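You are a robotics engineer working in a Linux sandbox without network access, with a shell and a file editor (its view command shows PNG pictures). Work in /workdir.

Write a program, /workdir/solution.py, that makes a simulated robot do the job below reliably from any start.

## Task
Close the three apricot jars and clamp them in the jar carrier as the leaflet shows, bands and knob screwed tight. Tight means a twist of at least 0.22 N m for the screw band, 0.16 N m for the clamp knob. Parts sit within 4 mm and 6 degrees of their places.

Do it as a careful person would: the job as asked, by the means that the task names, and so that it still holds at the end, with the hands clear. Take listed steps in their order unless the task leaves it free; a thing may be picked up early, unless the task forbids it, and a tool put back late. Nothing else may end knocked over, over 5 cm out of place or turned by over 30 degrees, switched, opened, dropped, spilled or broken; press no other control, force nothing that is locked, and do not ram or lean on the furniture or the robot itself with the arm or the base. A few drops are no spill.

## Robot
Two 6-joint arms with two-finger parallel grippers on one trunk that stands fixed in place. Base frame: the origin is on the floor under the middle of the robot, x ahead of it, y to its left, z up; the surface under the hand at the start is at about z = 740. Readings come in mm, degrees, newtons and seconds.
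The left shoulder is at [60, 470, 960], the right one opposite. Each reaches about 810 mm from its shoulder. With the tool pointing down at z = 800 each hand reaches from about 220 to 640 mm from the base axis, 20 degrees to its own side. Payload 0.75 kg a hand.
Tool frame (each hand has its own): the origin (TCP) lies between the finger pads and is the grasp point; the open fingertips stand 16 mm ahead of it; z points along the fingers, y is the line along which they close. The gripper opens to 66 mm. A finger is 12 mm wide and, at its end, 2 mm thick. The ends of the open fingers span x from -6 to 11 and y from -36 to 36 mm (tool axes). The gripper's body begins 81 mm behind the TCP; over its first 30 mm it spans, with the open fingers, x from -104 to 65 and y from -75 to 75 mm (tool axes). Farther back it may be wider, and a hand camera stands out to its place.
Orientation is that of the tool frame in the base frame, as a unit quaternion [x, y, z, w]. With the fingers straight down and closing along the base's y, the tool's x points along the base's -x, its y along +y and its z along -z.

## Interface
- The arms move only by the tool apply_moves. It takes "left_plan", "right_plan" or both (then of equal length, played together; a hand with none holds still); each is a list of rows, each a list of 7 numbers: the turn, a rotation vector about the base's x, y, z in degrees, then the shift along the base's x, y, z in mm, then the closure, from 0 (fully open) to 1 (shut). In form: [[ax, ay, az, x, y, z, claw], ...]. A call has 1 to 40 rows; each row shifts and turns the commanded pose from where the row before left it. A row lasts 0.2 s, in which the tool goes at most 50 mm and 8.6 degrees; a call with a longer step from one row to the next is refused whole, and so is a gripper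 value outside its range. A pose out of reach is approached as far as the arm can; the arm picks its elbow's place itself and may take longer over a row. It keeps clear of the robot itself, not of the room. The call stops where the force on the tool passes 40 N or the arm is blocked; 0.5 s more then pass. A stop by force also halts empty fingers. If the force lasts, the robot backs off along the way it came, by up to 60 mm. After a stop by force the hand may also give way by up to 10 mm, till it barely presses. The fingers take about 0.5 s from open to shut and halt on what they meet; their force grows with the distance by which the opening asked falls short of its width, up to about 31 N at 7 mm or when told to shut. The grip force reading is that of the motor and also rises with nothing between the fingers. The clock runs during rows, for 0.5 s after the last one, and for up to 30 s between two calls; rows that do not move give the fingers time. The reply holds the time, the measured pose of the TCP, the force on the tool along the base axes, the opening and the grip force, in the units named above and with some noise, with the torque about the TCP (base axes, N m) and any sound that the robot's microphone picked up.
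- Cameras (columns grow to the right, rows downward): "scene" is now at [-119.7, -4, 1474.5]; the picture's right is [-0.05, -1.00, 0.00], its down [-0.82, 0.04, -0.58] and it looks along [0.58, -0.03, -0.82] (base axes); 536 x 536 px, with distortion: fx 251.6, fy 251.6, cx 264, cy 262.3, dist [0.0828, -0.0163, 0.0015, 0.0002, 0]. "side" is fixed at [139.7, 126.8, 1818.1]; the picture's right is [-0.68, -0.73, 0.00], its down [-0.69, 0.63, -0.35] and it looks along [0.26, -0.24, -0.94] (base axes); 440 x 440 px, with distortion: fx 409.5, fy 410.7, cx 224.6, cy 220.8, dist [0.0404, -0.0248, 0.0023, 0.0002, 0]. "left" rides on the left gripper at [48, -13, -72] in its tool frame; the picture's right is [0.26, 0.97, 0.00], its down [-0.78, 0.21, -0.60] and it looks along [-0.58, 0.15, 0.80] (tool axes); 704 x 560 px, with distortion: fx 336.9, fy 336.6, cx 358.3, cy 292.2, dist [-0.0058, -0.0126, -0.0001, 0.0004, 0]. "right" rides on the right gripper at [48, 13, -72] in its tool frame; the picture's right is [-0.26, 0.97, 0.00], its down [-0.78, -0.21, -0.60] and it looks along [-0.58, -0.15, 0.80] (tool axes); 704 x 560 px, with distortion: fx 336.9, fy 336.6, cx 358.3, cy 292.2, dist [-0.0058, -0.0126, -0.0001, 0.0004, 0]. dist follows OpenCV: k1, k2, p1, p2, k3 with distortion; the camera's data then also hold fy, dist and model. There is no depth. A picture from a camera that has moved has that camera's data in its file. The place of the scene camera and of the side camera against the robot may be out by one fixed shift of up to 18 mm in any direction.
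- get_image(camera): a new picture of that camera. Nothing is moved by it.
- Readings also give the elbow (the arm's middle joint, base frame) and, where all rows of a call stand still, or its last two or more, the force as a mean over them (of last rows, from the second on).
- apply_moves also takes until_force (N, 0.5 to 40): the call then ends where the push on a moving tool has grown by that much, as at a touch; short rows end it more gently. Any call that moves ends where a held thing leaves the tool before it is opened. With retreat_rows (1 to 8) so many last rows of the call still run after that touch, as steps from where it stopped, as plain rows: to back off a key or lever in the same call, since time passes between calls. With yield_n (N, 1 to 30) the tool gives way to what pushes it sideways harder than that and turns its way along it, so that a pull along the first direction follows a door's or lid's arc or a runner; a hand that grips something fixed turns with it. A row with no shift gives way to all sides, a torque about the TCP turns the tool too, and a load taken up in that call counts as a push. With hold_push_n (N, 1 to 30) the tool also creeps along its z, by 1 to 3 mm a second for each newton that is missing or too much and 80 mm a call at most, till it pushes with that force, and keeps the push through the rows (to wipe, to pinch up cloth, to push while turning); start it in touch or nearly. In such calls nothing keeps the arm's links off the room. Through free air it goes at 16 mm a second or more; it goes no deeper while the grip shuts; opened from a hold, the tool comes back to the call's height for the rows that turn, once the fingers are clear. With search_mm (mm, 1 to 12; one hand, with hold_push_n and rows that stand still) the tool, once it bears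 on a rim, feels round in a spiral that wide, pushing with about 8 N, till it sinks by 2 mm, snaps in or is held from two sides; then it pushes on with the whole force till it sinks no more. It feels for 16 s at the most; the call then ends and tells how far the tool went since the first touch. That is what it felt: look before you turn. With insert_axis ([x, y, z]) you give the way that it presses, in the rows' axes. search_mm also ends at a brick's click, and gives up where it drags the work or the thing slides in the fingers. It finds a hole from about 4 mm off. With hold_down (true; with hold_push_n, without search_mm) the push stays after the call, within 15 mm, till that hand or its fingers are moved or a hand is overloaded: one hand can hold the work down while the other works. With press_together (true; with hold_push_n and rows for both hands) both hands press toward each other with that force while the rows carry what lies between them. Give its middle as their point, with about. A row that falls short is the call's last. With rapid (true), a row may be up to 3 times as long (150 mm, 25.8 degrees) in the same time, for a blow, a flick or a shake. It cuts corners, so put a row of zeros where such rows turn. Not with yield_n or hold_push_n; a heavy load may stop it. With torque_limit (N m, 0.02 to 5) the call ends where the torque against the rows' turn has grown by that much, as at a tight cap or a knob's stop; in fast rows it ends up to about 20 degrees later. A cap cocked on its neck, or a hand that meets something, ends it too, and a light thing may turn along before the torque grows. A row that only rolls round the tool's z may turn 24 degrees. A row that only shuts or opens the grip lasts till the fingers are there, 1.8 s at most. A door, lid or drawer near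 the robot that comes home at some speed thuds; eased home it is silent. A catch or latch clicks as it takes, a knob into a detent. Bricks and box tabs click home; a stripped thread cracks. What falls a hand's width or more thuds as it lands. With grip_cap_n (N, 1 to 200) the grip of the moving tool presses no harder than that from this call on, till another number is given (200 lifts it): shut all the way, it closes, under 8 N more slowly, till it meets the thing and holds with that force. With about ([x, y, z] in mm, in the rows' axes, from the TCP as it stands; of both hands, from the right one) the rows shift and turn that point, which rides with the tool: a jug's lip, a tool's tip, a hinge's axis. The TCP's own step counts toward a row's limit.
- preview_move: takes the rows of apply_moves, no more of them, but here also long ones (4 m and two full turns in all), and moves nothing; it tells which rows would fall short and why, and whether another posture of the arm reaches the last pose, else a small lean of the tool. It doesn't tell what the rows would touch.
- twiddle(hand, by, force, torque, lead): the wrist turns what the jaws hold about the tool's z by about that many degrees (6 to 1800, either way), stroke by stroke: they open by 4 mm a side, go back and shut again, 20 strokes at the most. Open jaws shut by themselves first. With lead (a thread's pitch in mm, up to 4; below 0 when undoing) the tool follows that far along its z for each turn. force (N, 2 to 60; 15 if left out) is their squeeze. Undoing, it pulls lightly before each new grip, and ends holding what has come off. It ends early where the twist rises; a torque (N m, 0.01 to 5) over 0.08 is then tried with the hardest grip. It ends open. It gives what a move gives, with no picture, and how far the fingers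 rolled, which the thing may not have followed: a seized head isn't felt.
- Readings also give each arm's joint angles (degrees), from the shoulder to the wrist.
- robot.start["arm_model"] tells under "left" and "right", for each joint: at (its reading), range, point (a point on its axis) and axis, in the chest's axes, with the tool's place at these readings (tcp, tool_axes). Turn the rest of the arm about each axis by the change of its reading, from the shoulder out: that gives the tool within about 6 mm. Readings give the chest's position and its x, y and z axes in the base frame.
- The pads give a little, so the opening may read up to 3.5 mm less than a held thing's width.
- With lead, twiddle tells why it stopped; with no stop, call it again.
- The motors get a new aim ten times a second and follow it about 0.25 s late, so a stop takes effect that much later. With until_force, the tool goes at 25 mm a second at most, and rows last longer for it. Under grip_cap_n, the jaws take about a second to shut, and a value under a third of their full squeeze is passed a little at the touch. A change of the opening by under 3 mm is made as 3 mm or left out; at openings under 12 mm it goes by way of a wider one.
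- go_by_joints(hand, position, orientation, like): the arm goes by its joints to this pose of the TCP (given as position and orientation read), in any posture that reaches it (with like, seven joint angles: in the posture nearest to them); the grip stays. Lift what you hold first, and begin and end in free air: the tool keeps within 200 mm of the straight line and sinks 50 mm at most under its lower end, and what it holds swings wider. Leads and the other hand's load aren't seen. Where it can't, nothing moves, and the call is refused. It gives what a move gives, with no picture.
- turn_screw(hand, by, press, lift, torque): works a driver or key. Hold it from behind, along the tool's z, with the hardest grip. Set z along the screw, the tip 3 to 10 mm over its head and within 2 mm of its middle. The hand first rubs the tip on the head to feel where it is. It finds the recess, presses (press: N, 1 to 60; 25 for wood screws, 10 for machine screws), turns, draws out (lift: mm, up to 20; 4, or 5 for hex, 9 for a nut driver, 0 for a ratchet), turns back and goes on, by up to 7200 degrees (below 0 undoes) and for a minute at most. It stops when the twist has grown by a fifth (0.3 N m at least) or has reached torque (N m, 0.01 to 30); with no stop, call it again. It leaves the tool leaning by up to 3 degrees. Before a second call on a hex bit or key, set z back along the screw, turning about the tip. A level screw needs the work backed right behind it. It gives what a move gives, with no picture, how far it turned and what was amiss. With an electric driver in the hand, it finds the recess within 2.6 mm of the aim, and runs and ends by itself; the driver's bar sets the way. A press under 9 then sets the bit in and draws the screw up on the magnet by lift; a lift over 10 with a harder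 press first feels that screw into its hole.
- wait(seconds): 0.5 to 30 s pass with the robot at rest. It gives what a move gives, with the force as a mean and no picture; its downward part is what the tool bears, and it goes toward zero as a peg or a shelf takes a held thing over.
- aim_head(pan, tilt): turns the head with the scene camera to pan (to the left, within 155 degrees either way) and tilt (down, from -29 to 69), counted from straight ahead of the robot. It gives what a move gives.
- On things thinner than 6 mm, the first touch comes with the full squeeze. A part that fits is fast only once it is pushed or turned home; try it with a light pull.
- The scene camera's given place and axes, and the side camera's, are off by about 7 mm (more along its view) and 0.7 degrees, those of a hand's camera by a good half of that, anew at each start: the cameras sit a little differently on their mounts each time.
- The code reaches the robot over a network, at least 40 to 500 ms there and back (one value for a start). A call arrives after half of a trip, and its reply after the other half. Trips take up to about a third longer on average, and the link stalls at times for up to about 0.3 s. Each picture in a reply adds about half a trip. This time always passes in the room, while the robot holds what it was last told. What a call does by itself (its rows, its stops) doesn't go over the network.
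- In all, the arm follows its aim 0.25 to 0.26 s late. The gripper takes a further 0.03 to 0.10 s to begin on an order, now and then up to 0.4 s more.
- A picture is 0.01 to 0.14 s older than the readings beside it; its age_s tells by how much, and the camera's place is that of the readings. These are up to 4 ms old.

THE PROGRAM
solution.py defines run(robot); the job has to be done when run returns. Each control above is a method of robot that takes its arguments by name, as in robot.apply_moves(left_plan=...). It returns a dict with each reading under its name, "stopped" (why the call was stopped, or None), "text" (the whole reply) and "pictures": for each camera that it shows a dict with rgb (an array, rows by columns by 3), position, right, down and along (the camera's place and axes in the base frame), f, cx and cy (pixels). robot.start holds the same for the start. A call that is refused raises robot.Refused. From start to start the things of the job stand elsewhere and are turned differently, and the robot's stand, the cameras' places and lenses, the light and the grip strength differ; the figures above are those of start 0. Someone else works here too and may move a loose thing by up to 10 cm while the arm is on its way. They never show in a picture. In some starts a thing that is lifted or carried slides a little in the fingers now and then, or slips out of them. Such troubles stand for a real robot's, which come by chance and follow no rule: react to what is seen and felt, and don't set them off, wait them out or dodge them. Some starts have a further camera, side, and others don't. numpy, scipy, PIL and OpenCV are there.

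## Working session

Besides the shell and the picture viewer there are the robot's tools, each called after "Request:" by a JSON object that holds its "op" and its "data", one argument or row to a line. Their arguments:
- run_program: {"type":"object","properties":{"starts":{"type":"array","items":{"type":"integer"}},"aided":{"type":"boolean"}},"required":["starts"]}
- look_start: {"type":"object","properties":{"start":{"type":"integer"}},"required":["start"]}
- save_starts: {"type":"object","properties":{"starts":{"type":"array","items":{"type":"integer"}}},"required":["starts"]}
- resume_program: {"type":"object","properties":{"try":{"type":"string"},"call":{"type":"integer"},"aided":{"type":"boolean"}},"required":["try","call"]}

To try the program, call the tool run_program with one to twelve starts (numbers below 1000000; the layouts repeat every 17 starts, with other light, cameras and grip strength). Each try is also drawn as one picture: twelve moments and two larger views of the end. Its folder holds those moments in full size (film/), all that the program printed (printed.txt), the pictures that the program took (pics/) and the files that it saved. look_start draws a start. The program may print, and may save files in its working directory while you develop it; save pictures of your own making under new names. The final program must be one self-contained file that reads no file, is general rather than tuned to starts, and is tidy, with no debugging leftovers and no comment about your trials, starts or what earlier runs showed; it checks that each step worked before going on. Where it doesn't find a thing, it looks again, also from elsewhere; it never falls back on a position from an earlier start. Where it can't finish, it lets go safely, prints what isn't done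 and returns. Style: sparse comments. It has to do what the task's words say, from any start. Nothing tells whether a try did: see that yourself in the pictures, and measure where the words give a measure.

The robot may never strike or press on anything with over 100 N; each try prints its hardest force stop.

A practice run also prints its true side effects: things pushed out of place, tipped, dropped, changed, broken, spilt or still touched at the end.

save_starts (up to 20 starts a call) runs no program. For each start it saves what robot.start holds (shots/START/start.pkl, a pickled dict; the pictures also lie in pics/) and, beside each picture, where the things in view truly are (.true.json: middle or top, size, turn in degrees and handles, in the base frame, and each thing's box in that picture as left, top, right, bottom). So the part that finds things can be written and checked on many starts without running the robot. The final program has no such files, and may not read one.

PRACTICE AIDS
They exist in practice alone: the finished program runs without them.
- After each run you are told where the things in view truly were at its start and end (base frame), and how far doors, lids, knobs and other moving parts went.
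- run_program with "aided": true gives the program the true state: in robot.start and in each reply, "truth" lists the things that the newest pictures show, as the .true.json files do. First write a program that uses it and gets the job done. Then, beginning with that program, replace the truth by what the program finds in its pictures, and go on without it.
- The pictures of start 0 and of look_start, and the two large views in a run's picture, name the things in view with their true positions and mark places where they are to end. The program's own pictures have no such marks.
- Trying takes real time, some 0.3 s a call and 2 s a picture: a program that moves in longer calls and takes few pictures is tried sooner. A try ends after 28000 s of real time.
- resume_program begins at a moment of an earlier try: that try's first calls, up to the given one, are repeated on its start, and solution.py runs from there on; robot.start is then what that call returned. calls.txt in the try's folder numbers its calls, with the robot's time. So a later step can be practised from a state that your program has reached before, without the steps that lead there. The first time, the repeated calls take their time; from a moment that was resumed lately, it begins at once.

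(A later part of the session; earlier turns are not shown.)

```bash
cd /workdir; cat src/b_rig.py
```

```text
STIFFNESS = np.array([.75, 4.6, 4., 1.36, .65, .18])    # N m a degree
ROLL = np.eye(6)[5]
EMPTY = 3    # shut fingers that are less far apart hold nothing


class Trouble(Exception):
    """A step did not work."""


class Stopped(Trouble):
    """A move ended early."""


class Link:
    """The robot and its newest readings."""

    def __init__(self, robot):
        self.robot, self.state = robot, robot.start

    def call(self, name, **arguments):
        try:
            self.state = getattr(self.robot, name)(**arguments)
        except self.robot.Refused as refusal:
            raise Trouble(f'{name} was refused: {refusal}') from None
        return self.state

    def look(self, camera):
        return View(self.robot.get_image(camera=camera)['pictures'][camera])


class Hand:
    """An arm that is moved and read in true coordinates.

    Its soft joints come to rest short of their command, by an amount that depends on the way
    they last turned. The command is tracked here and leads each joint by that amount.
    """

    def __init__(self, link, side):
        self.link, self.side = link, side
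        self.arm = Arm(link.state, side)
        self.claw = 0.
        self.command = self.angles
        self.sag = np.zeros(6)
        self.load = None    # the thing held, with its frame in the tool's
        self.parked, self.unsure = False, False

    def reading(self, name):
        return np.array(self.link.state[f'{self.side}_{name}'])

    @property
    def angles(self):
        read = pose(Rotation.from_quat(self.reading('orientation')).as_matrix(), self.reading('position'))
        angles = self.reading('joint angles')[self.arm.joints] * self.arm.signs
        weighted = np.r_[self.arm.jacobian(angles), np.eye(6)]
        miss = np.r_[difference(read, self.arm.tool(angles)), np.zeros(6)]
        return angles + np.linalg.lstsq(weighted, miss, rcond=None)[0]

    @property
    def tool(self):
        return self.arm.tool(self.angles + self.arm.error[:6])

    @property
    def width(self):
        return float(self.reading('gripper_width'))

    @property
    def twist(self):
        return -float(self.reading('moment') @ self.tool[:3, 2])

    @property
    def cruise(self):
        """The height at which the hand and its load pass over everything."""
        if not self.load:
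            return carry_height()
        kind, grip = self.load
        return carry_height(kind) + max(-self.tool[2, :3] @ grip[:3, 3] - SHAPES[kind].grip, 0)

    @property
    def speed(self):
        return 35. if not self.load else 15. if self.load.kind == 'carrier' else 25.

    def look(self):
        view, arm = self.link.look(self.side), self.arm
        view.side, view.width = self.side, self.width
        view.angles = self.reading('joint angles')[arm.joints] * arm.signs
        return self.placed(view)

    def placed(self, view):
        """The view with the true poses of its camera and the tool."""
        arm = self.arm
        view.pose = arm.camera(view.angles, view.read)
        view.tool = view.pose @ np.linalg.inv(arm.mount @ pose(turn(arm.error[6:9]), arm.error[9:]))
        return view

    def lag(self, angles, way):
        """How far the command leads joints that turn down (-1), stand (0) or turn up (1)."""
        lever = np.sin(np.radians([angles[1] + self.arm.kink, angles[1] + angles[2]])) @ [.76, .52]
        middle = np.array([0, -.1 - 1.08 * lever, -.47, 0, 0, 0]) + self.sag
        return middle + way * np.array([.12, .1 + .78 * lever, .39, .18, .17, .19])

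    def learn(self, rates, wanted):
        self.sag = np.clip(self.sag + rates * np.clip(wanted - self.angles, -.8, .8), -1.2, 1.2)

    def send(self, commands, rest=1, **options):
        rows, last = [], self.arm.tool(self.command)
        for command in commands:
            aim = self.arm.tool(command)
            step = np.r_[turn_of(aim[:3, :3] @ last[:3, :3].T), (aim - last)[:3, 3]]
            count = int(max(np.linalg.norm(step[:3]) / 8.4, np.linalg.norm(step[3:]) / 48)) + 1
            rows += [[*map(float, step / count), self.claw]] * count
            last, self.command = aim, command
        rows += [[0.] * 6 + [self.claw]] * rest
        self.parked = False
        for first in range(0, len(rows), 40):
            reply = self.link.call('apply_moves', **{self.side + '_plan': rows[first:first + 40]}, **options)
            if reply['stopped'] or 'out of reach' in reply['text']:
                self.command = self.angles + self.lag(self.angles, 0) + ROLL * self.twist / STIFFNESS
                self.unsure = True
                if not reply['stopped']:
                    return
                raise Stopped(f'the {self.side} arm was {reply["stopped"].split(";")[0]}')

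    def path(self, start, goal, speed):
        """True joint angles along an arc about the shoulder, with a gentle start and end."""
        arm = self.arm
        end = arm.solve(goal, start)
        ends = np.array([arm.tool(start)[:3, 3], goal[:3, 3]]) - arm.shoulder
        polar = np.c_[bearing(ends.T), flat(ends), ends[:, 2]]
        count = int(max(np.linalg.norm(ends[1] - ends[0]) / speed, np.abs(end - start).max() / 6)) + 1
        singular = start[4] * end[4] < 0 or min(abs(start[4]), abs(end[4])) < 12    # the wrist is about straight
        for part in np.arange(1, count + 1) / count:
            part = (part + part * part * (3 - 2 * part)) / 2
            like, (azimuth, radius, height) = start + part * (end - start), polar[0] + part * (polar[1] - polar[0])
            between = pose(arm.tool(like)[:3, :3], arm.shoulder + radius * heading(azimuth) + height * UP)
            yield like if singular or arm.stretch(between) > 597 else arm.solve(between, like)

    def move(self, *goals, speed=35., free=True):
        offsets, commands, way = self.arm.error[:6], [], np.zeros(6)
        last = self.angles + offsets
        for goal in goals:
            if not self.arm.reaches(goal, last, 599):
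                raise Trouble(f'the {self.side} arm does not reach {goal[:3, 3].round()}')
            for angles in self.path(last, goal, speed):
                way = np.where(np.abs(angles - last) > .03, np.sign(angles - last), way)
                commands.append(angles - offsets + self.lag(angles, way))
                last = angles
        self.send(commands)
        if free:
            self.learn(.5 * np.abs(way), last - offsets)

    def nudge(self, goal, free=True):
        """A small step; shoulder and elbow, which stick, are left standing where the other joints will do."""
        start = self.angles
        angles = start + self.arm.error[:6]
        weights = np.array([1, 1, .5, 1.2, 1.2, .5])
        jacobian = weights[:, None] * self.arm.jacobian(angles)
        miss, options = weights * difference(goal, self.arm.tool(angles)), []
        for shoulder, elbow in ((0, 0), (1, 0), (1, 1)):
            step = np.linalg.lstsq(jacobian * [1, shoulder, elbow, 1, 1, 1], miss, rcond=.015)[0]
            options.append((np.sum((jacobian @ step - miss) ** 2) + .3 * shoulder + .5 * elbow, list(step)))
        step = np.array(min(options)[1])
        way = np.sign(step) * (np.abs(step) > .03)
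        self.send([start + part * step + self.lag(angles, way) for part in (.1, .4, .7, 1)])
        if free:
            self.learn(.25 * np.abs(way), start + step)

    def miss(self, goal):
        return difference(goal, self.tool)

    def settle(self, goal, side=.5, height=1.5, angle=.7):
        for count in range(12):
            miss = self.miss(goal)
            if flat(miss) < side and abs(miss[2]) < height and np.linalg.norm(miss[3:]) < angle:
                return
            if np.abs(miss).max() < 6:
                self.nudge(goal)
            elif count < 4:
                self.move(goal, speed=12.)
        if np.abs(self.miss(goal)).max() > 4:
            raise Trouble(f'the {self.side} hand does not get to its place')

    def lower(self, goal):
        """Small steps down until the goal or a touch; tells how high above the goal it ended."""
        stalls = 0
        while stalls < 2 and (height := -self.miss(goal)[2]) > .7:
            try:
                self.nudge(shifted(goal, UP * (max(height - 3.5, -1) - 2.5 * stalls)), free=False)
            except Stopped:
                if self.width < EMPTY:
                    raise
            stalls = stalls + 1 if height + self.miss(goal)[2] < .7 else 0
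        return -self.miss(goal)[2]

    def wiggle(self):
        start = self.bearing_down(4)
        self.send([start + ROLL * angle for angle in (0, 6, 0, -6, 0)])

    def highest(self, goal, height):
        """The goal raised to the height, or as near to it as the arm reaches."""
        while height > goal[2, 3] and not self.arm.reaches(raised(goal, height), self.angles, 596):
            height -= 3
        return raised(goal, height)

    def over(self, goal):
        return self.highest(goal, self.cruise)

    def rise(self):
        if self.tool[2, 3] < self.cruise - 15:
            first = self.highest(self.tool, min(self.tool[2, 3] + 25, self.cruise))
            self.move(first, self.over(self.tool), speed=self.speed * .7)
        if self.unsure:
            self.jump(shifted(self.tool, 3 * UP), self.angles)

    def travel(self, goal):
        """Up, across and down to the goal."""
        self.rise()
        self.move(self.over(goal), goal, speed=self.speed)

    def park(self):
        if not self.parked:
            self.rise()
            self.jump(pose(downward(0), [290, .92 * self.arm.shoulder[1], TABLE + 270]))
            self.parked = True

    def jump(self, goal, like=np.zeros(6), halvings=2):
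        """Goes by the joints, which also tells what the command is."""
        angles = self.arm.solve(goal, like) - self.arm.error[:6]
        self.sag[:] = 0
        command = angles + self.lag(angles, np.sign(angles - self.angles) * (np.abs(angles - self.angles) > .1))
        aim = self.arm.tool(command)
        try:
            self.link.call('go_by_joints', hand=self.side, position=aim[:3, 3].tolist(),
                           orientation=Rotation.from_matrix(aim[:3, :3]).as_quat().tolist(),
                           like=np.insert(command * self.arm.signs, 2, 0).tolist())
        except Trouble:
            if not halvings:
                raise
            halfway = (self.angles + angles) / 2
            self.jump(raised(self.arm.tool(halfway), max(goal[2, 3], self.tool[2, 3])), halfway, halvings - 1)
            return self.jump(goal, like, halvings - 1)
        self.command, self.parked, self.unsure = command, False, False

    def bearing_down(self, force):
        """The command that holds the arm where it is and pushes straight down."""
        angles = self.angles
        torques = -force * np.degrees(self.arm.jacobian(angles)[2]) / 1000
        return angles + torques / STIFFNESS + self.lag(angles, np.sign(torques) * (np.abs(torques) > .1))

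    def roll(self, angle, start, step=8., **options):
        count = int(abs(angle) / step) + 1
        self.send([start + ROLL * angle * (k + 1) / count for k in range(count)], **options)

    def grip(self, opening=0.):
        self.claw = float(np.clip(1 - opening / 66, 0, 1))
        self.send([], rest=4)
        return self.width

    def release(self, opening):
        """Takes the strain off the arm, so that it does not spring away, and opens."""
        self.send([self.bearing_down(0)])
        self.load = None
        self.grip(opening)
```

```bash
cd /workdir; cat src/f_job.py
```

```text
STATION = np.array([304., 0, TABLE])    # both arms reach all wells here
HOLDS = (('left', -115), ('left', -98), ('right', 98))    # for each well, the hand that holds its jar and its heading
SITE = [(STATION, 103), (STATION + [100, 0, 0], 22)]    # places and radii; behind a full carrier no hand gets in
KEEP_FREE = SITE + [(STATION + well - back * heading(way), 30)
                    for well, (_, way) in zip(WELLS, HOLDS) for back in (90, 125, 160)]
SURVEY = [(240, 505, -5, 0), (440, 485, 10, -5), (550, 430, -45, 10), (535, 230, -50, 15),
          (360, 315, 15, -5), (400, 195, -20, -5), (255, 90, -10, 0)]    # x, y, yaw, lean of the left hand

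# How far over its seat a part comes to rest when it is set on, and how much higher it first meets the rim.
RESTS = {'jar': (0, 16), 'lid': (0, 6), 'band': (6, 11), 'star': (0, 24), 'knob': (6.5, 1.5)}
FEELS = [np.zeros(3), *(1.5 * heading(np.array([0., 180, 60, 240, 120, 300]))), *(3 * heading(np.arange(0., 360, 45)))]
Thread = namedtuple('Thread', 'pitch stroke most needed aim')
THREADS = {'band': Thread(4, 112, 1100, .22, .35), 'knob': Thread(1.25, 272, 3000, .16, .29)}

ON_TABLE, IN_PLACE = (5, 2.5, 0), (2.5, 2.5, 2)    # spreads of a guess


class Job:
    def __init__(self, robot):
        self.link = Link(robot)
        self.hands = {side: Hand(self.link, side) for side in HANDS}
        self.things = []       # what stands on the table, apart from the carrier
        self.carrier = None    # its frame, with x toward the first well
        self.fitted = []       # (kind, well)
        self.sightings = []
        self.calibrated = False
        self.holder = None
        self.surveys = 0

    # Looking

    def use(self, hand):
        for other in self.hands.values():
            if other is not hand and other is not self.holder:
                other.park()
        return hand

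    def survey(self):
        """Views of the whole table, each time from somewhat other places."""
        views, sway = [], heading(137. * self.surveys) * (self.surveys > 0)
        self.surveys += 1
        for hand in self.hands.values():
            side = np.sign(self.use(hand).arm.shoulder[1])
            hand.grip(66)
            for x, y, yaw, lean in SURVEY:
                plain = pose(downward(side * yaw, lean), [x, side * y, TABLE + 330])
                swayed = pose(downward(side * yaw + 15 * sway[0], lean), plain[:3, 3] + 20 * sway)
                hand.travel(swayed if hand.arm.reaches(swayed) else plain)
                views.append(hand.look())
        return views

    def assembly(self):
        return [Thing('carrier', self.carrier)] + [Thing(kind, self.seat(kind, well)) for kind, well in self.fitted]

    def note(self, view, hidden=()):
        """Adds what the view shows to what is known."""
        for thing in spot([view], [*self.assembly(), *hidden]):
            if all(other.kind == thing.kind for other in self.things if overlap(other, thing)):
                self.things = [other for other in self.things if not overlap(other, thing)] + [thing]

    def take_stock(self):
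        views = self.survey()
        self.place_carrier(find_carrier(views, self.fitted, yaw_of(self.carrier) if self.fitted else 0))
        if not self.calibrated:
            self.calibrate()
        self.things, counted = [], [kind for kind, _ in self.fitted]
        for thing in spot([self.hands[view.side].placed(view) for view in views], self.assembly()):
            counted.append(thing.kind.split()[-1])
            if counted.count(counted[-1]) <= SHAPES[thing.kind].count:
                self.things.append(thing)

    def place_carrier(self, frame):
        if frame is None:
            raise Trouble('the carrier is not where it was')
        near = yaw_of(self.carrier) if self.fitted else 0
        self.carrier = upright([*frame[:2, 3], TABLE], near + wrap(yaw_of(frame) - near, 120))

    def calibrate(self):
        """The hands look at the dots in the wells from many sides, which both can do only at the station."""
        group, middle = [], self.carrier[:3, 3]
        for hand in self.hands.values():
            self.use(hand).rise()
            for goal in viewpoints(hand.arm, middle):
                hand.move(goal)
                view = hand.look()
                if found := match_dots(view, middle):
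                    group.append((view, *found))
        if len(group) < 5:
            raise Trouble('the wells of the carrier were not seen')
        arms = {side: hand.arm for side, hand in self.hands.items()}
        self.place_carrier(calibrate(arms, self.sightings + [group]))
        self.sightings.append(group)
        self.calibrated = flat(self.carrier[:3, 3] - STATION) < 20

    def seat(self, kind, well):
        return self.carrier @ seat_of(kind, well)

    def yaw_over(self, hand, well):
        """Over a well, the fingers stand clear of the post."""
        straight = bearing(self.carrier[:3, 3] - hand.arm.shoulder)
        return straight if well is None else straight + wrap(yaw_of(self.carrier) + 120 * well - straight, 180)

    def inspect(self, hand, well):
        """A view from over the well or the post, which also brings the carrier's pose up to date."""
        self.use(hand).grip(66)
        foot = self.seat('jar', well)[:3, 3]
        hand.travel(pose(downward(self.yaw_over(hand, well)), [*foot[:2], carry_height()]))
        view = hand.look()
        self.place_carrier(measure_carrier(view, self.carrier, self.fitted))
        return view

    def regard(self, hand):
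        """Brings the grip up to date; tells whether the load is held well."""
        load = hand.load if hand.load.kind == 'carrier' else measure_load(hand.look(), hand.load)
        hand.load = load or hand.load
        return load is not None and abs(hand.width - SHAPES[load.kind].width) < 3.5

    def check_grip(self, hand):
        if not self.regard(hand):
            raise Trouble(f'the {hand.load.kind} is not held as it should be')

    # Handling things on the table

    def around(self, thing):
        """All that stands in the way of a hand that goes for the thing."""
        others = [other for other in self.things if thing.kind != other.kind or gap(other.frame, thing.frame) > 25]
        return others + self.assembly() * (thing.kind != 'carrier')

    def plan(self, thing, hands=None):
        hands = hands or self.hands.values()
        grasp = best_grasp(hands, thing, self.around(thing))
        if grasp.room < 3 and grasp.blocker is not None and any(grasp.blocker is other for other in self.things):
            blocker = grasp.blocker
            way = [(thing.frame[:3, 3] - back * heading(grasp.yaw), 80) for back in (0, 80, 160)]
            self.shift(blocker, best_grasp(self.hands.values(), blocker, self.around(blocker)), way)
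            grasp = best_grasp(hands, thing, self.around(thing))
        return grasp

    def grab(self, thing, grasp):
        kind, hand = thing.kind, self.use(grasp.hand)
        hand.grip(SHAPES[kind].opening)
        hand.travel(hand.over(hover_pose(kind, grasp.over(thing))))
        self.note(hand.look())
        thing = next((other for other in self.things if other.kind == kind and overlap(other, thing)), thing)
        hover, points = hover_pose(kind, grasp.over(thing)), gripper(SHAPES[kind].opening)
        if clearance(apply(hover, points), self.around(thing))[0] < 2:
            raise Trouble(f'there is no room over the {kind}')
        hand.move(hover, speed=20.)
        if kind == 'carrier':
            frame = measure_carrier(hand.look(), thing.frame, self.fitted)
        else:
            frame = measure(hand.look(), kind, thing.frame, ON_TABLE)
        if frame is None:
            raise Trouble(f'the {kind} is not where it was')
        goal = grasp.over(Thing(kind, frame))
        if clearance(apply(goal, points), self.around(thing))[0] < 0:
            raise Trouble(f'there is no room around the {kind}')
        self.seize(hand, kind, frame, goal)
        self.things = [other for other in self.things if gap(other.frame, frame) > 25]

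    def pick(self, thing, grasp):
        hand = grasp.hand
        self.grab(thing, grasp)
        slide = way_out(thing.kind, hand.tool[:3, 3])
        if slide.any():
            hand.move(shifted(hand.tool, slide + 5 * UP), speed=8.)
        hand.rise()
        self.check_grip(hand)

    def seize(self, hand, kind, frame, goal):
        shape, opening = SHAPES[kind], hand.width
        above = shifted(goal, UP * (shape.height - shape.grip + 23))
        hand.move(above, speed=12.)
        hand.settle(above, 1.2, 2.5, 1.5)
        hand.move(goal, speed=6.)
        hand.settle(goal, 1., 1.2, 1.)
        grip = np.linalg.inv(hand.tool) @ frame
        if abs(hand.grip() - shape.width) > 3:
            hand.release(opening)
            raise Trouble(f'the fingers missed the {kind}')
        grip[1, 3] = 0
        hand.load = Thing(kind, grip)

    def touch_down(self, hand, foot, yaw, lean):
        """Lowers the load from a little over the table; tells how high it came to rest."""
        self.regard(hand)
        goal = holding_pose(hand.load.frame, foot - 3 * UP, yaw, lean)
        above = shifted(goal, UP * (20 if hand.load.kind == 'carrier' else 12))
        hand.move(above, speed=8.)
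        hand.settle(above, 1.5, 3, 1.)
        return hand.lower(goal) - 3

    def leave(self, hand):
        kind, grip = hand.load
        thing = Thing(kind, on_table(hand.tool @ grip))
        hand.release(SHAPES[kind].opening)
        hand.rise()
        return thing

    def put_aside(self, hand, avoid=()):
        """Sets the load down on a free spot; a fallen jar is stood up, or turned so that this can be done next."""
        if hand.load.kind == 'fallen jar' and 0 < lean_of(hand.load.frame @ LYING) < 78:
            hand.load = Thing('jar', hand.load.frame @ LYING)
        kind, avoid = hand.load.kind, [*KEEP_FREE, *avoid]
        swing, lean = 40 * (kind == 'fallen jar'), lean_of(hand.load.frame)
        for highest in (6, 6, 15, 15):
            held = Thing(kind, hand.tool @ hand.load.frame)
            foot = free_spot(hand, held, swing, lean, self.things + self.assembly(), avoid)
            yaw = bearing(foot - hand.arm.shoulder) + swing
            hand.travel(hand.over(holding_pose(hand.load.frame, foot + 25 * heading(yaw), yaw, lean)))
            view = hand.look()
            hand.load = measure_load(view, hand.load) or hand.load
            self.note(view, [Thing(kind, view.tool @ hand.load.frame)])
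            if not self.within([(foot, SHAPES[kind].radius + 12)]):
                hand.travel(holding_pose(hand.load.frame, foot + 22 * UP, yaw, lean))
                if self.touch_down(hand, foot, yaw, lean) < highest:
                    self.things.append(self.leave(hand))
                    return self.things[-1]
            avoid.append((foot, 10))
        raise Trouble(f'there is no room to set the {kind} down')

    def shift(self, thing, grasp, avoid=()):
        self.pick(thing, grasp)
        return self.put_aside(grasp.hand, avoid)

    def within(self, zones):
        return [thing for thing in self.things if in_zones(thing.frame[:3, 3], SHAPES[thing.kind].radius, zones)]

    def clear(self, zones):
        while found := self.within(zones):
            thing = max(found, key=lambda thing: SHAPES[thing.kind].height)
            self.shift(thing, self.plan(thing), zones)

    def nearest_hand(self, thing):
        return min(self.hands.values(), key=lambda hand: flat(thing.frame[:3, 3] - hand.arm.shoulder))

    def fetch(self, kind):
        """The handiest thing of a kind, brought to where a hand can take it from straight above."""
        found = [thing for thing in self.things if thing.kind.endswith(kind)]
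        if not found:
            raise Trouble(f'no {kind} was found')
        thing = min(found, key=lambda thing: flat(thing.frame[:3, 3] - self.nearest_hand(thing).arm.shoulder))
        for _ in range(4):
            grasp = self.plan(thing)
            if thing.kind == kind and not grasp.lean:
                return thing, grasp
            thing = self.shift(thing, grasp)
            if thing.kind == kind:
                return thing, best_grasp([grasp.hand], thing, self.around(thing), [0])
        raise Trouble(f'the {kind} could not be stood up')

    def carry_carrier(self):
        """Far out, the carrier is too heavy for the arm, which first draws it in over the table."""
        place, carrier = self.carrier[:3, 3], Thing('carrier', self.carrier)
        hand = self.nearest_hand(carrier)
        slide = heading(bearing(hand.arm.shoulder - place)) * max(flat(place - hand.arm.shoulder) - 590, 0)
        slide += way_out('carrier', place)
        self.clear([*SITE, (place + slide / 2, 98), (place + slide, 98)])
        grasp = self.plan(carrier, [hand])
        self.grab(carrier, grasp)
        hand.move(shifted(hand.tool, slide + 5 * UP), speed=8.)
        self.land_carrier(hand, grasp.lean)
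        return hand

    def land_carrier(self, hand, lean):
        yaw = bearing(STATION - hand.arm.shoulder)
        hand.travel(holding_pose(hand.load.frame, STATION + 22 * UP, yaw, lean))
        self.touch_down(hand, STATION, yaw, lean)
        self.place_carrier(self.leave(hand).frame)

    def turn_carrier(self):
        self.clear(SITE)
        carrier = Thing('carrier', self.carrier)
        grasp = best_grasp(self.hands.values(), carrier, self.around(carrier), [0])
        hand, straight = grasp.hand, bearing(STATION - grasp.hand.arm.shoulder)
        self.grab(carrier, grasp._replace(yaw=straight))
        yaw = straight - yaw_of(self.carrier)
        hand.move(shifted(hand.tool, 35 * UP), holding_pose(hand.load.frame, STATION + 30 * UP, yaw), speed=8.)
        self.touch_down(hand, STATION, yaw, 0)
        self.place_carrier(self.leave(hand).frame)
        return hand

    def station_carrier(self):
        """Brings the carrier to where both hands reach its wells, with one well straight ahead."""
        for _ in range(5):
            slack, off = 2 if self.fitted else 1, flat(self.carrier[:3, 3] - STATION)
            if off < 6 * slack and abs(yaw_of(self.carrier)) < 5 * slack:
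                return self.clear(SITE[1:])
            hand = self.turn_carrier() if off < 20 else self.carry_carrier()
            if self.calibrated:
                self.inspect(hand, None)
            else:
                self.take_stock()
        raise Trouble('the carrier could not be brought within reach of both hands')

    # Putting together

    def is_seated(self, frame, kind, well, over=0):
        seat = shifted(self.seat(kind, well), UP * over)
        if frame is None or gap(frame, seat) > 5.5 or not -6 < frame[2, 3] - seat[2, 3] < 3.2 or tilt_of(frame) > 5:
            return False
        return kind != 'star' or abs(wrap(yaw_of(frame) - yaw_of(seat), 120)) < 3

    def find_in_carrier(self, hand, kind, well, over=0):
        view = self.inspect(hand, well)
        return measure(view, kind, shifted(self.seat(kind, well), UP * over), IN_PLACE)

    def aim(self, hand, well, foot, roll=0.):
        """The tool's pose that stands its load on this foot."""
        (kind, grip), yaw = hand.load, self.yaw_over(hand, well) + roll
        if kind == 'star':
            yaw += wrap(yaw_of(self.carrier) - yaw_of(holding_pose(grip, foot, yaw) @ grip), 120)
        return holding_pose(grip, foot, yaw)

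    def offer(self, hand, well, foot):
        """Brings the load over its place."""
        rim = foot + UP * RESTS[hand.load.kind][1]
        hand.travel(hand.over(self.aim(hand, well, rim + 45 * UP)))
        frame = measure_carrier(hand.look(), self.carrier, self.fitted, hand.load)
        if frame is None or gap(frame, self.carrier) > 3 or abs(wrap(yaw_of(frame) - yaw_of(self.carrier))) > 3:
            raise Trouble('the carrier is not where it was')
        for height in (45, 8):
            hand.move(self.aim(hand, well, rim + height * UP), speed=12.)
            self.check_grip(hand)

    def set_on(self, hand, well, foot):
        kind = hand.load.kind
        depth = RESTS[kind][1]
        highest = depth + 2 if kind == 'lid' else 3.5
        for offset in FEELS:
            aim = self.aim(hand, well, foot + offset, THREADS[kind].stroke / 2 if kind == 'knob' else 0)
            hand.settle(shifted(aim, UP * (depth + 4)))
            height = hand.lower(aim)
            for _ in range(3):
                if kind != 'lid' and 2.5 < height < depth + 3:
                    hand.wiggle()
                    height = hand.lower(aim)
            if self.regard(hand):
                frame = hand.tool @ hand.load.frame
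                height = min(height, frame[2, 3] - foot[2]) if tilt_of(frame) < 7 else np.inf
            elif kind == 'band':
                raise Trouble('the band is askew in the fingers')
            if height < highest and (kind != 'knob' or self.start_thread(hand)):
                return
        raise Trouble(f'the {kind} did not go on')

    def put_on(self, hand, well, below):
        kind = hand.load.kind
        foot = np.r_[below[:2, 3], TABLE + SEAT[kind] + RESTS[kind][0]]
        self.offer(hand, well, foot)
        self.set_on(hand, well, foot)
        hand.release(SHAPES[kind].width + 12)
        self.fitted.append((kind, well))
        hand.rise()

    def take_off(self, hand, kind, well, frame):
        hand.grip(SHAPES[kind].width + 12)
        self.seize(hand, kind, frame, grasp_pose(kind, frame[:3, 3], self.yaw_over(hand, well), 0))
        self.fitted.remove((kind, well))
        hand.rise()

    def fit(self, kind, well=None, hand=None):
        """Sets a part on, unless it is there, and makes sure that it sits; gives its frame."""
        self.station_carrier()
        hand, below = hand or self.hands['left'], self.seat(kind, well)
        if (kind, well) not in self.fitted:
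            thing, grasp = self.fetch(kind)
            hand = grasp.hand
            if kind == 'band':
                below = self.fit('lid', well, hand)
            else:
                self.inspect(hand, well)
                below = self.seat(kind, well)
            self.pick(thing, grasp)
            self.put_on(hand, well, below)
        for tries in range(3):
            frame = self.find_in_carrier(hand, kind, well, RESTS[kind][0])
            if self.is_seated(frame, kind, well, RESTS[kind][0]):
                return frame
            if frame is None:
                self.fitted.remove((kind, well))
            if frame is None or kind == 'knob' or tries == 2:
                raise Trouble(f'the {kind} does not sit in its place')
            self.take_off(hand, kind, well, frame)
            self.put_on(hand, well, below)

    def hold_jar(self, well):
        side, way = HOLDS[well]
        hand, forward = self.use(self.hands[side]), heading(way + yaw_of(self.carrier))
        goal = pose(downward(bearing(forward), 84), self.seat('jar', well)[:3, 3] + 57 * UP - 6 * forward)
        hand.grip(66)
        hand.park()
        hand.jump(shifted(goal, 140 * UP - 70 * forward), 60 * np.sign(hand.arm.shoulder[1]) * np.eye(6)[3])
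        self.holder = hand
        hand.move(shifted(goal, 15 * UP - 70 * forward), shifted(goal, -45 * forward), speed=15.)
        hand.settle(shifted(goal, -45 * forward), 1, 2, 1.5)
        hand.move(goal, speed=8.)
        hand.settle(goal, 1, 2, 1.5)
        if abs(hand.grip() - SHAPES['jar'].width) > 3:
            raise Trouble('the fingers missed the jar')
        hand.send([hand.bearing_down(0)])
        return self.hands[HANDS[1 - HANDS.index(side)]]

    def free_jar(self):
        hand, self.holder = self.holder, None
        hand.release(66)
        back = shifted(hand.tool, -70 * heading(bearing(hand.tool[:3, 2])))
        hand.move(shifted(back, 15 * UP), raised(back, TABLE + 215), speed=15.)
        hand.park()

    def stroke(self, hand, thread, running):
        """Turns clockwise under a light push; tells how far, and the twist beyond that of the free thread."""
        first = hand.angles[5]
        try:
            hand.roll(thread.stroke, hand.bearing_down(3), step=7.5, torque_limit=.18)
            doubt = 0
        except Stopped:
            doubt = 9
        twist = hand.twist - np.median(running)
        for count in range(22):
            if count and twist >= thread.aim or twist < .14 and count >= doubt:
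                break
            hand.roll(max(1.2, -twist / STIFFNESS[5]) if twist < thread.aim else 0, hand.command, rest=2)
            twist = hand.twist - np.median(running)
        if twist < .14:
            running.append(hand.twist)
        return hand.angles[5] - first, twist

    def start_thread(self, hand):
        """Turns the knob and pulls at it by small steps, until it resists or comes up."""
        done, _ = self.stroke(hand, THREADS['knob'], [.05])
        height = hand.tool[2, 3]
        for _ in range(15):
            hand.send([hand.arm.solve(shifted(hand.arm.tool(hand.command), 1.5 * UP), hand.command)], rest=2)
            if hand.reading('contact_force')[2] < -10:
                return True
            if hand.tool[2, 3] > height + 5:
                break
        hand.roll(-done, hand.command)
        return False

    def tighten(self, kind, well=None):
        self.station_carrier()
        self.clear(KEEP_FREE)
        shape, thread = SHAPES[kind], THREADS[kind]
        held = 1 if well is None else well
        self.inspect(self.hands[HOLDS[held][0]], None)
        hand = self.hold_jar(held)
        frame = self.find_in_carrier(hand, kind, well, 4)
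        if frame is None:
            raise Trouble(f'the {kind} is not in its place')
        middle = self.yaw_over(hand, well)
        goal = grasp_pose(kind, frame[:3, 3], middle + thread.stroke / 2, 0)
        opening, running, turned, twist = shape.width + 10, [.05], 0, 0
        hand.travel(shifted(goal, 28 * UP))
        hand.settle(shifted(goal, 28 * UP), 1, 2, 1)
        while twist < thread.needed + .04:
            if turned > thread.most:
                raise Trouble(f'the {kind} does not get tight')
            hand.settle(goal, .8, 1.5, 1)
            if abs(hand.grip() - shape.width) > 3:
                raise Trouble(f'the fingers missed the {kind}')
            done, twist = self.stroke(hand, thread, running)
            hand.release(opening)
            turned += done
            if twist < thread.needed + .04:
                hand.roll(-done, hand.bearing_down(0))
                goal[2, 3] = max(goal[2, 3] - thread.pitch * done / 360, TABLE + SEAT[kind] + shape.grip)
        hand.rise()
        hand.park()
        self.free_jar()
        if not self.is_seated(self.find_in_carrier(hand, kind, well), kind, well):
            raise Trouble(f'the {kind} is tight but not down in its place')

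    def let_go(self):
        for hand in self.hands.values():
            if hand is not self.holder and not hand.parked:
                if hand.load and hand.grip() > EMPTY:
                    if hand.load.kind == 'carrier':
                        self.land_carrier(hand, lean_of(hand.load.frame))
                    else:
                        self.put_aside(hand)
                hand.release(hand.width + 12)
                hand.park()
        if self.holder:
            self.free_jar()

    def steps(self):
        yield 'setting up the carrier', self.station_carrier, ()
        for kind in ('jar', 'lid', 'band'):
            for well in range(3):
                yield f'setting on {kind} {well + 1}', self.fit, (kind, well)
        for well in range(3):
            yield f'tightening band {well + 1}', self.tighten, ('band', well)
        yield 'setting on the star', self.fit, ('star',)
        yield 'setting on the knob', self.fit, ('knob',)
        yield 'tightening the knob', self.tighten, ('knob',)


def run(robot):
    job = Job(robot)
    steps, failures, lost = list(job.steps()), 0, True
    while steps and failures < 6:
        name, step, arguments = steps[0]
        try:
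            if lost:
                job.let_go()
                job.take_stock()
            step(*arguments)
            steps, failures, lost = steps[1:], 0, False
        except Trouble as trouble:
            print(f'{name}: {trouble}')
            failures, lost = failures + 1, True
    for _ in range(3):
        try:
            job.let_go()
            break
        except Trouble as trouble:
            print(f'letting go: {trouble}')
    print('Not done: ' + ', '.join(name for name, _, _ in steps) if steps else 'The jars are closed and clamped.')
```

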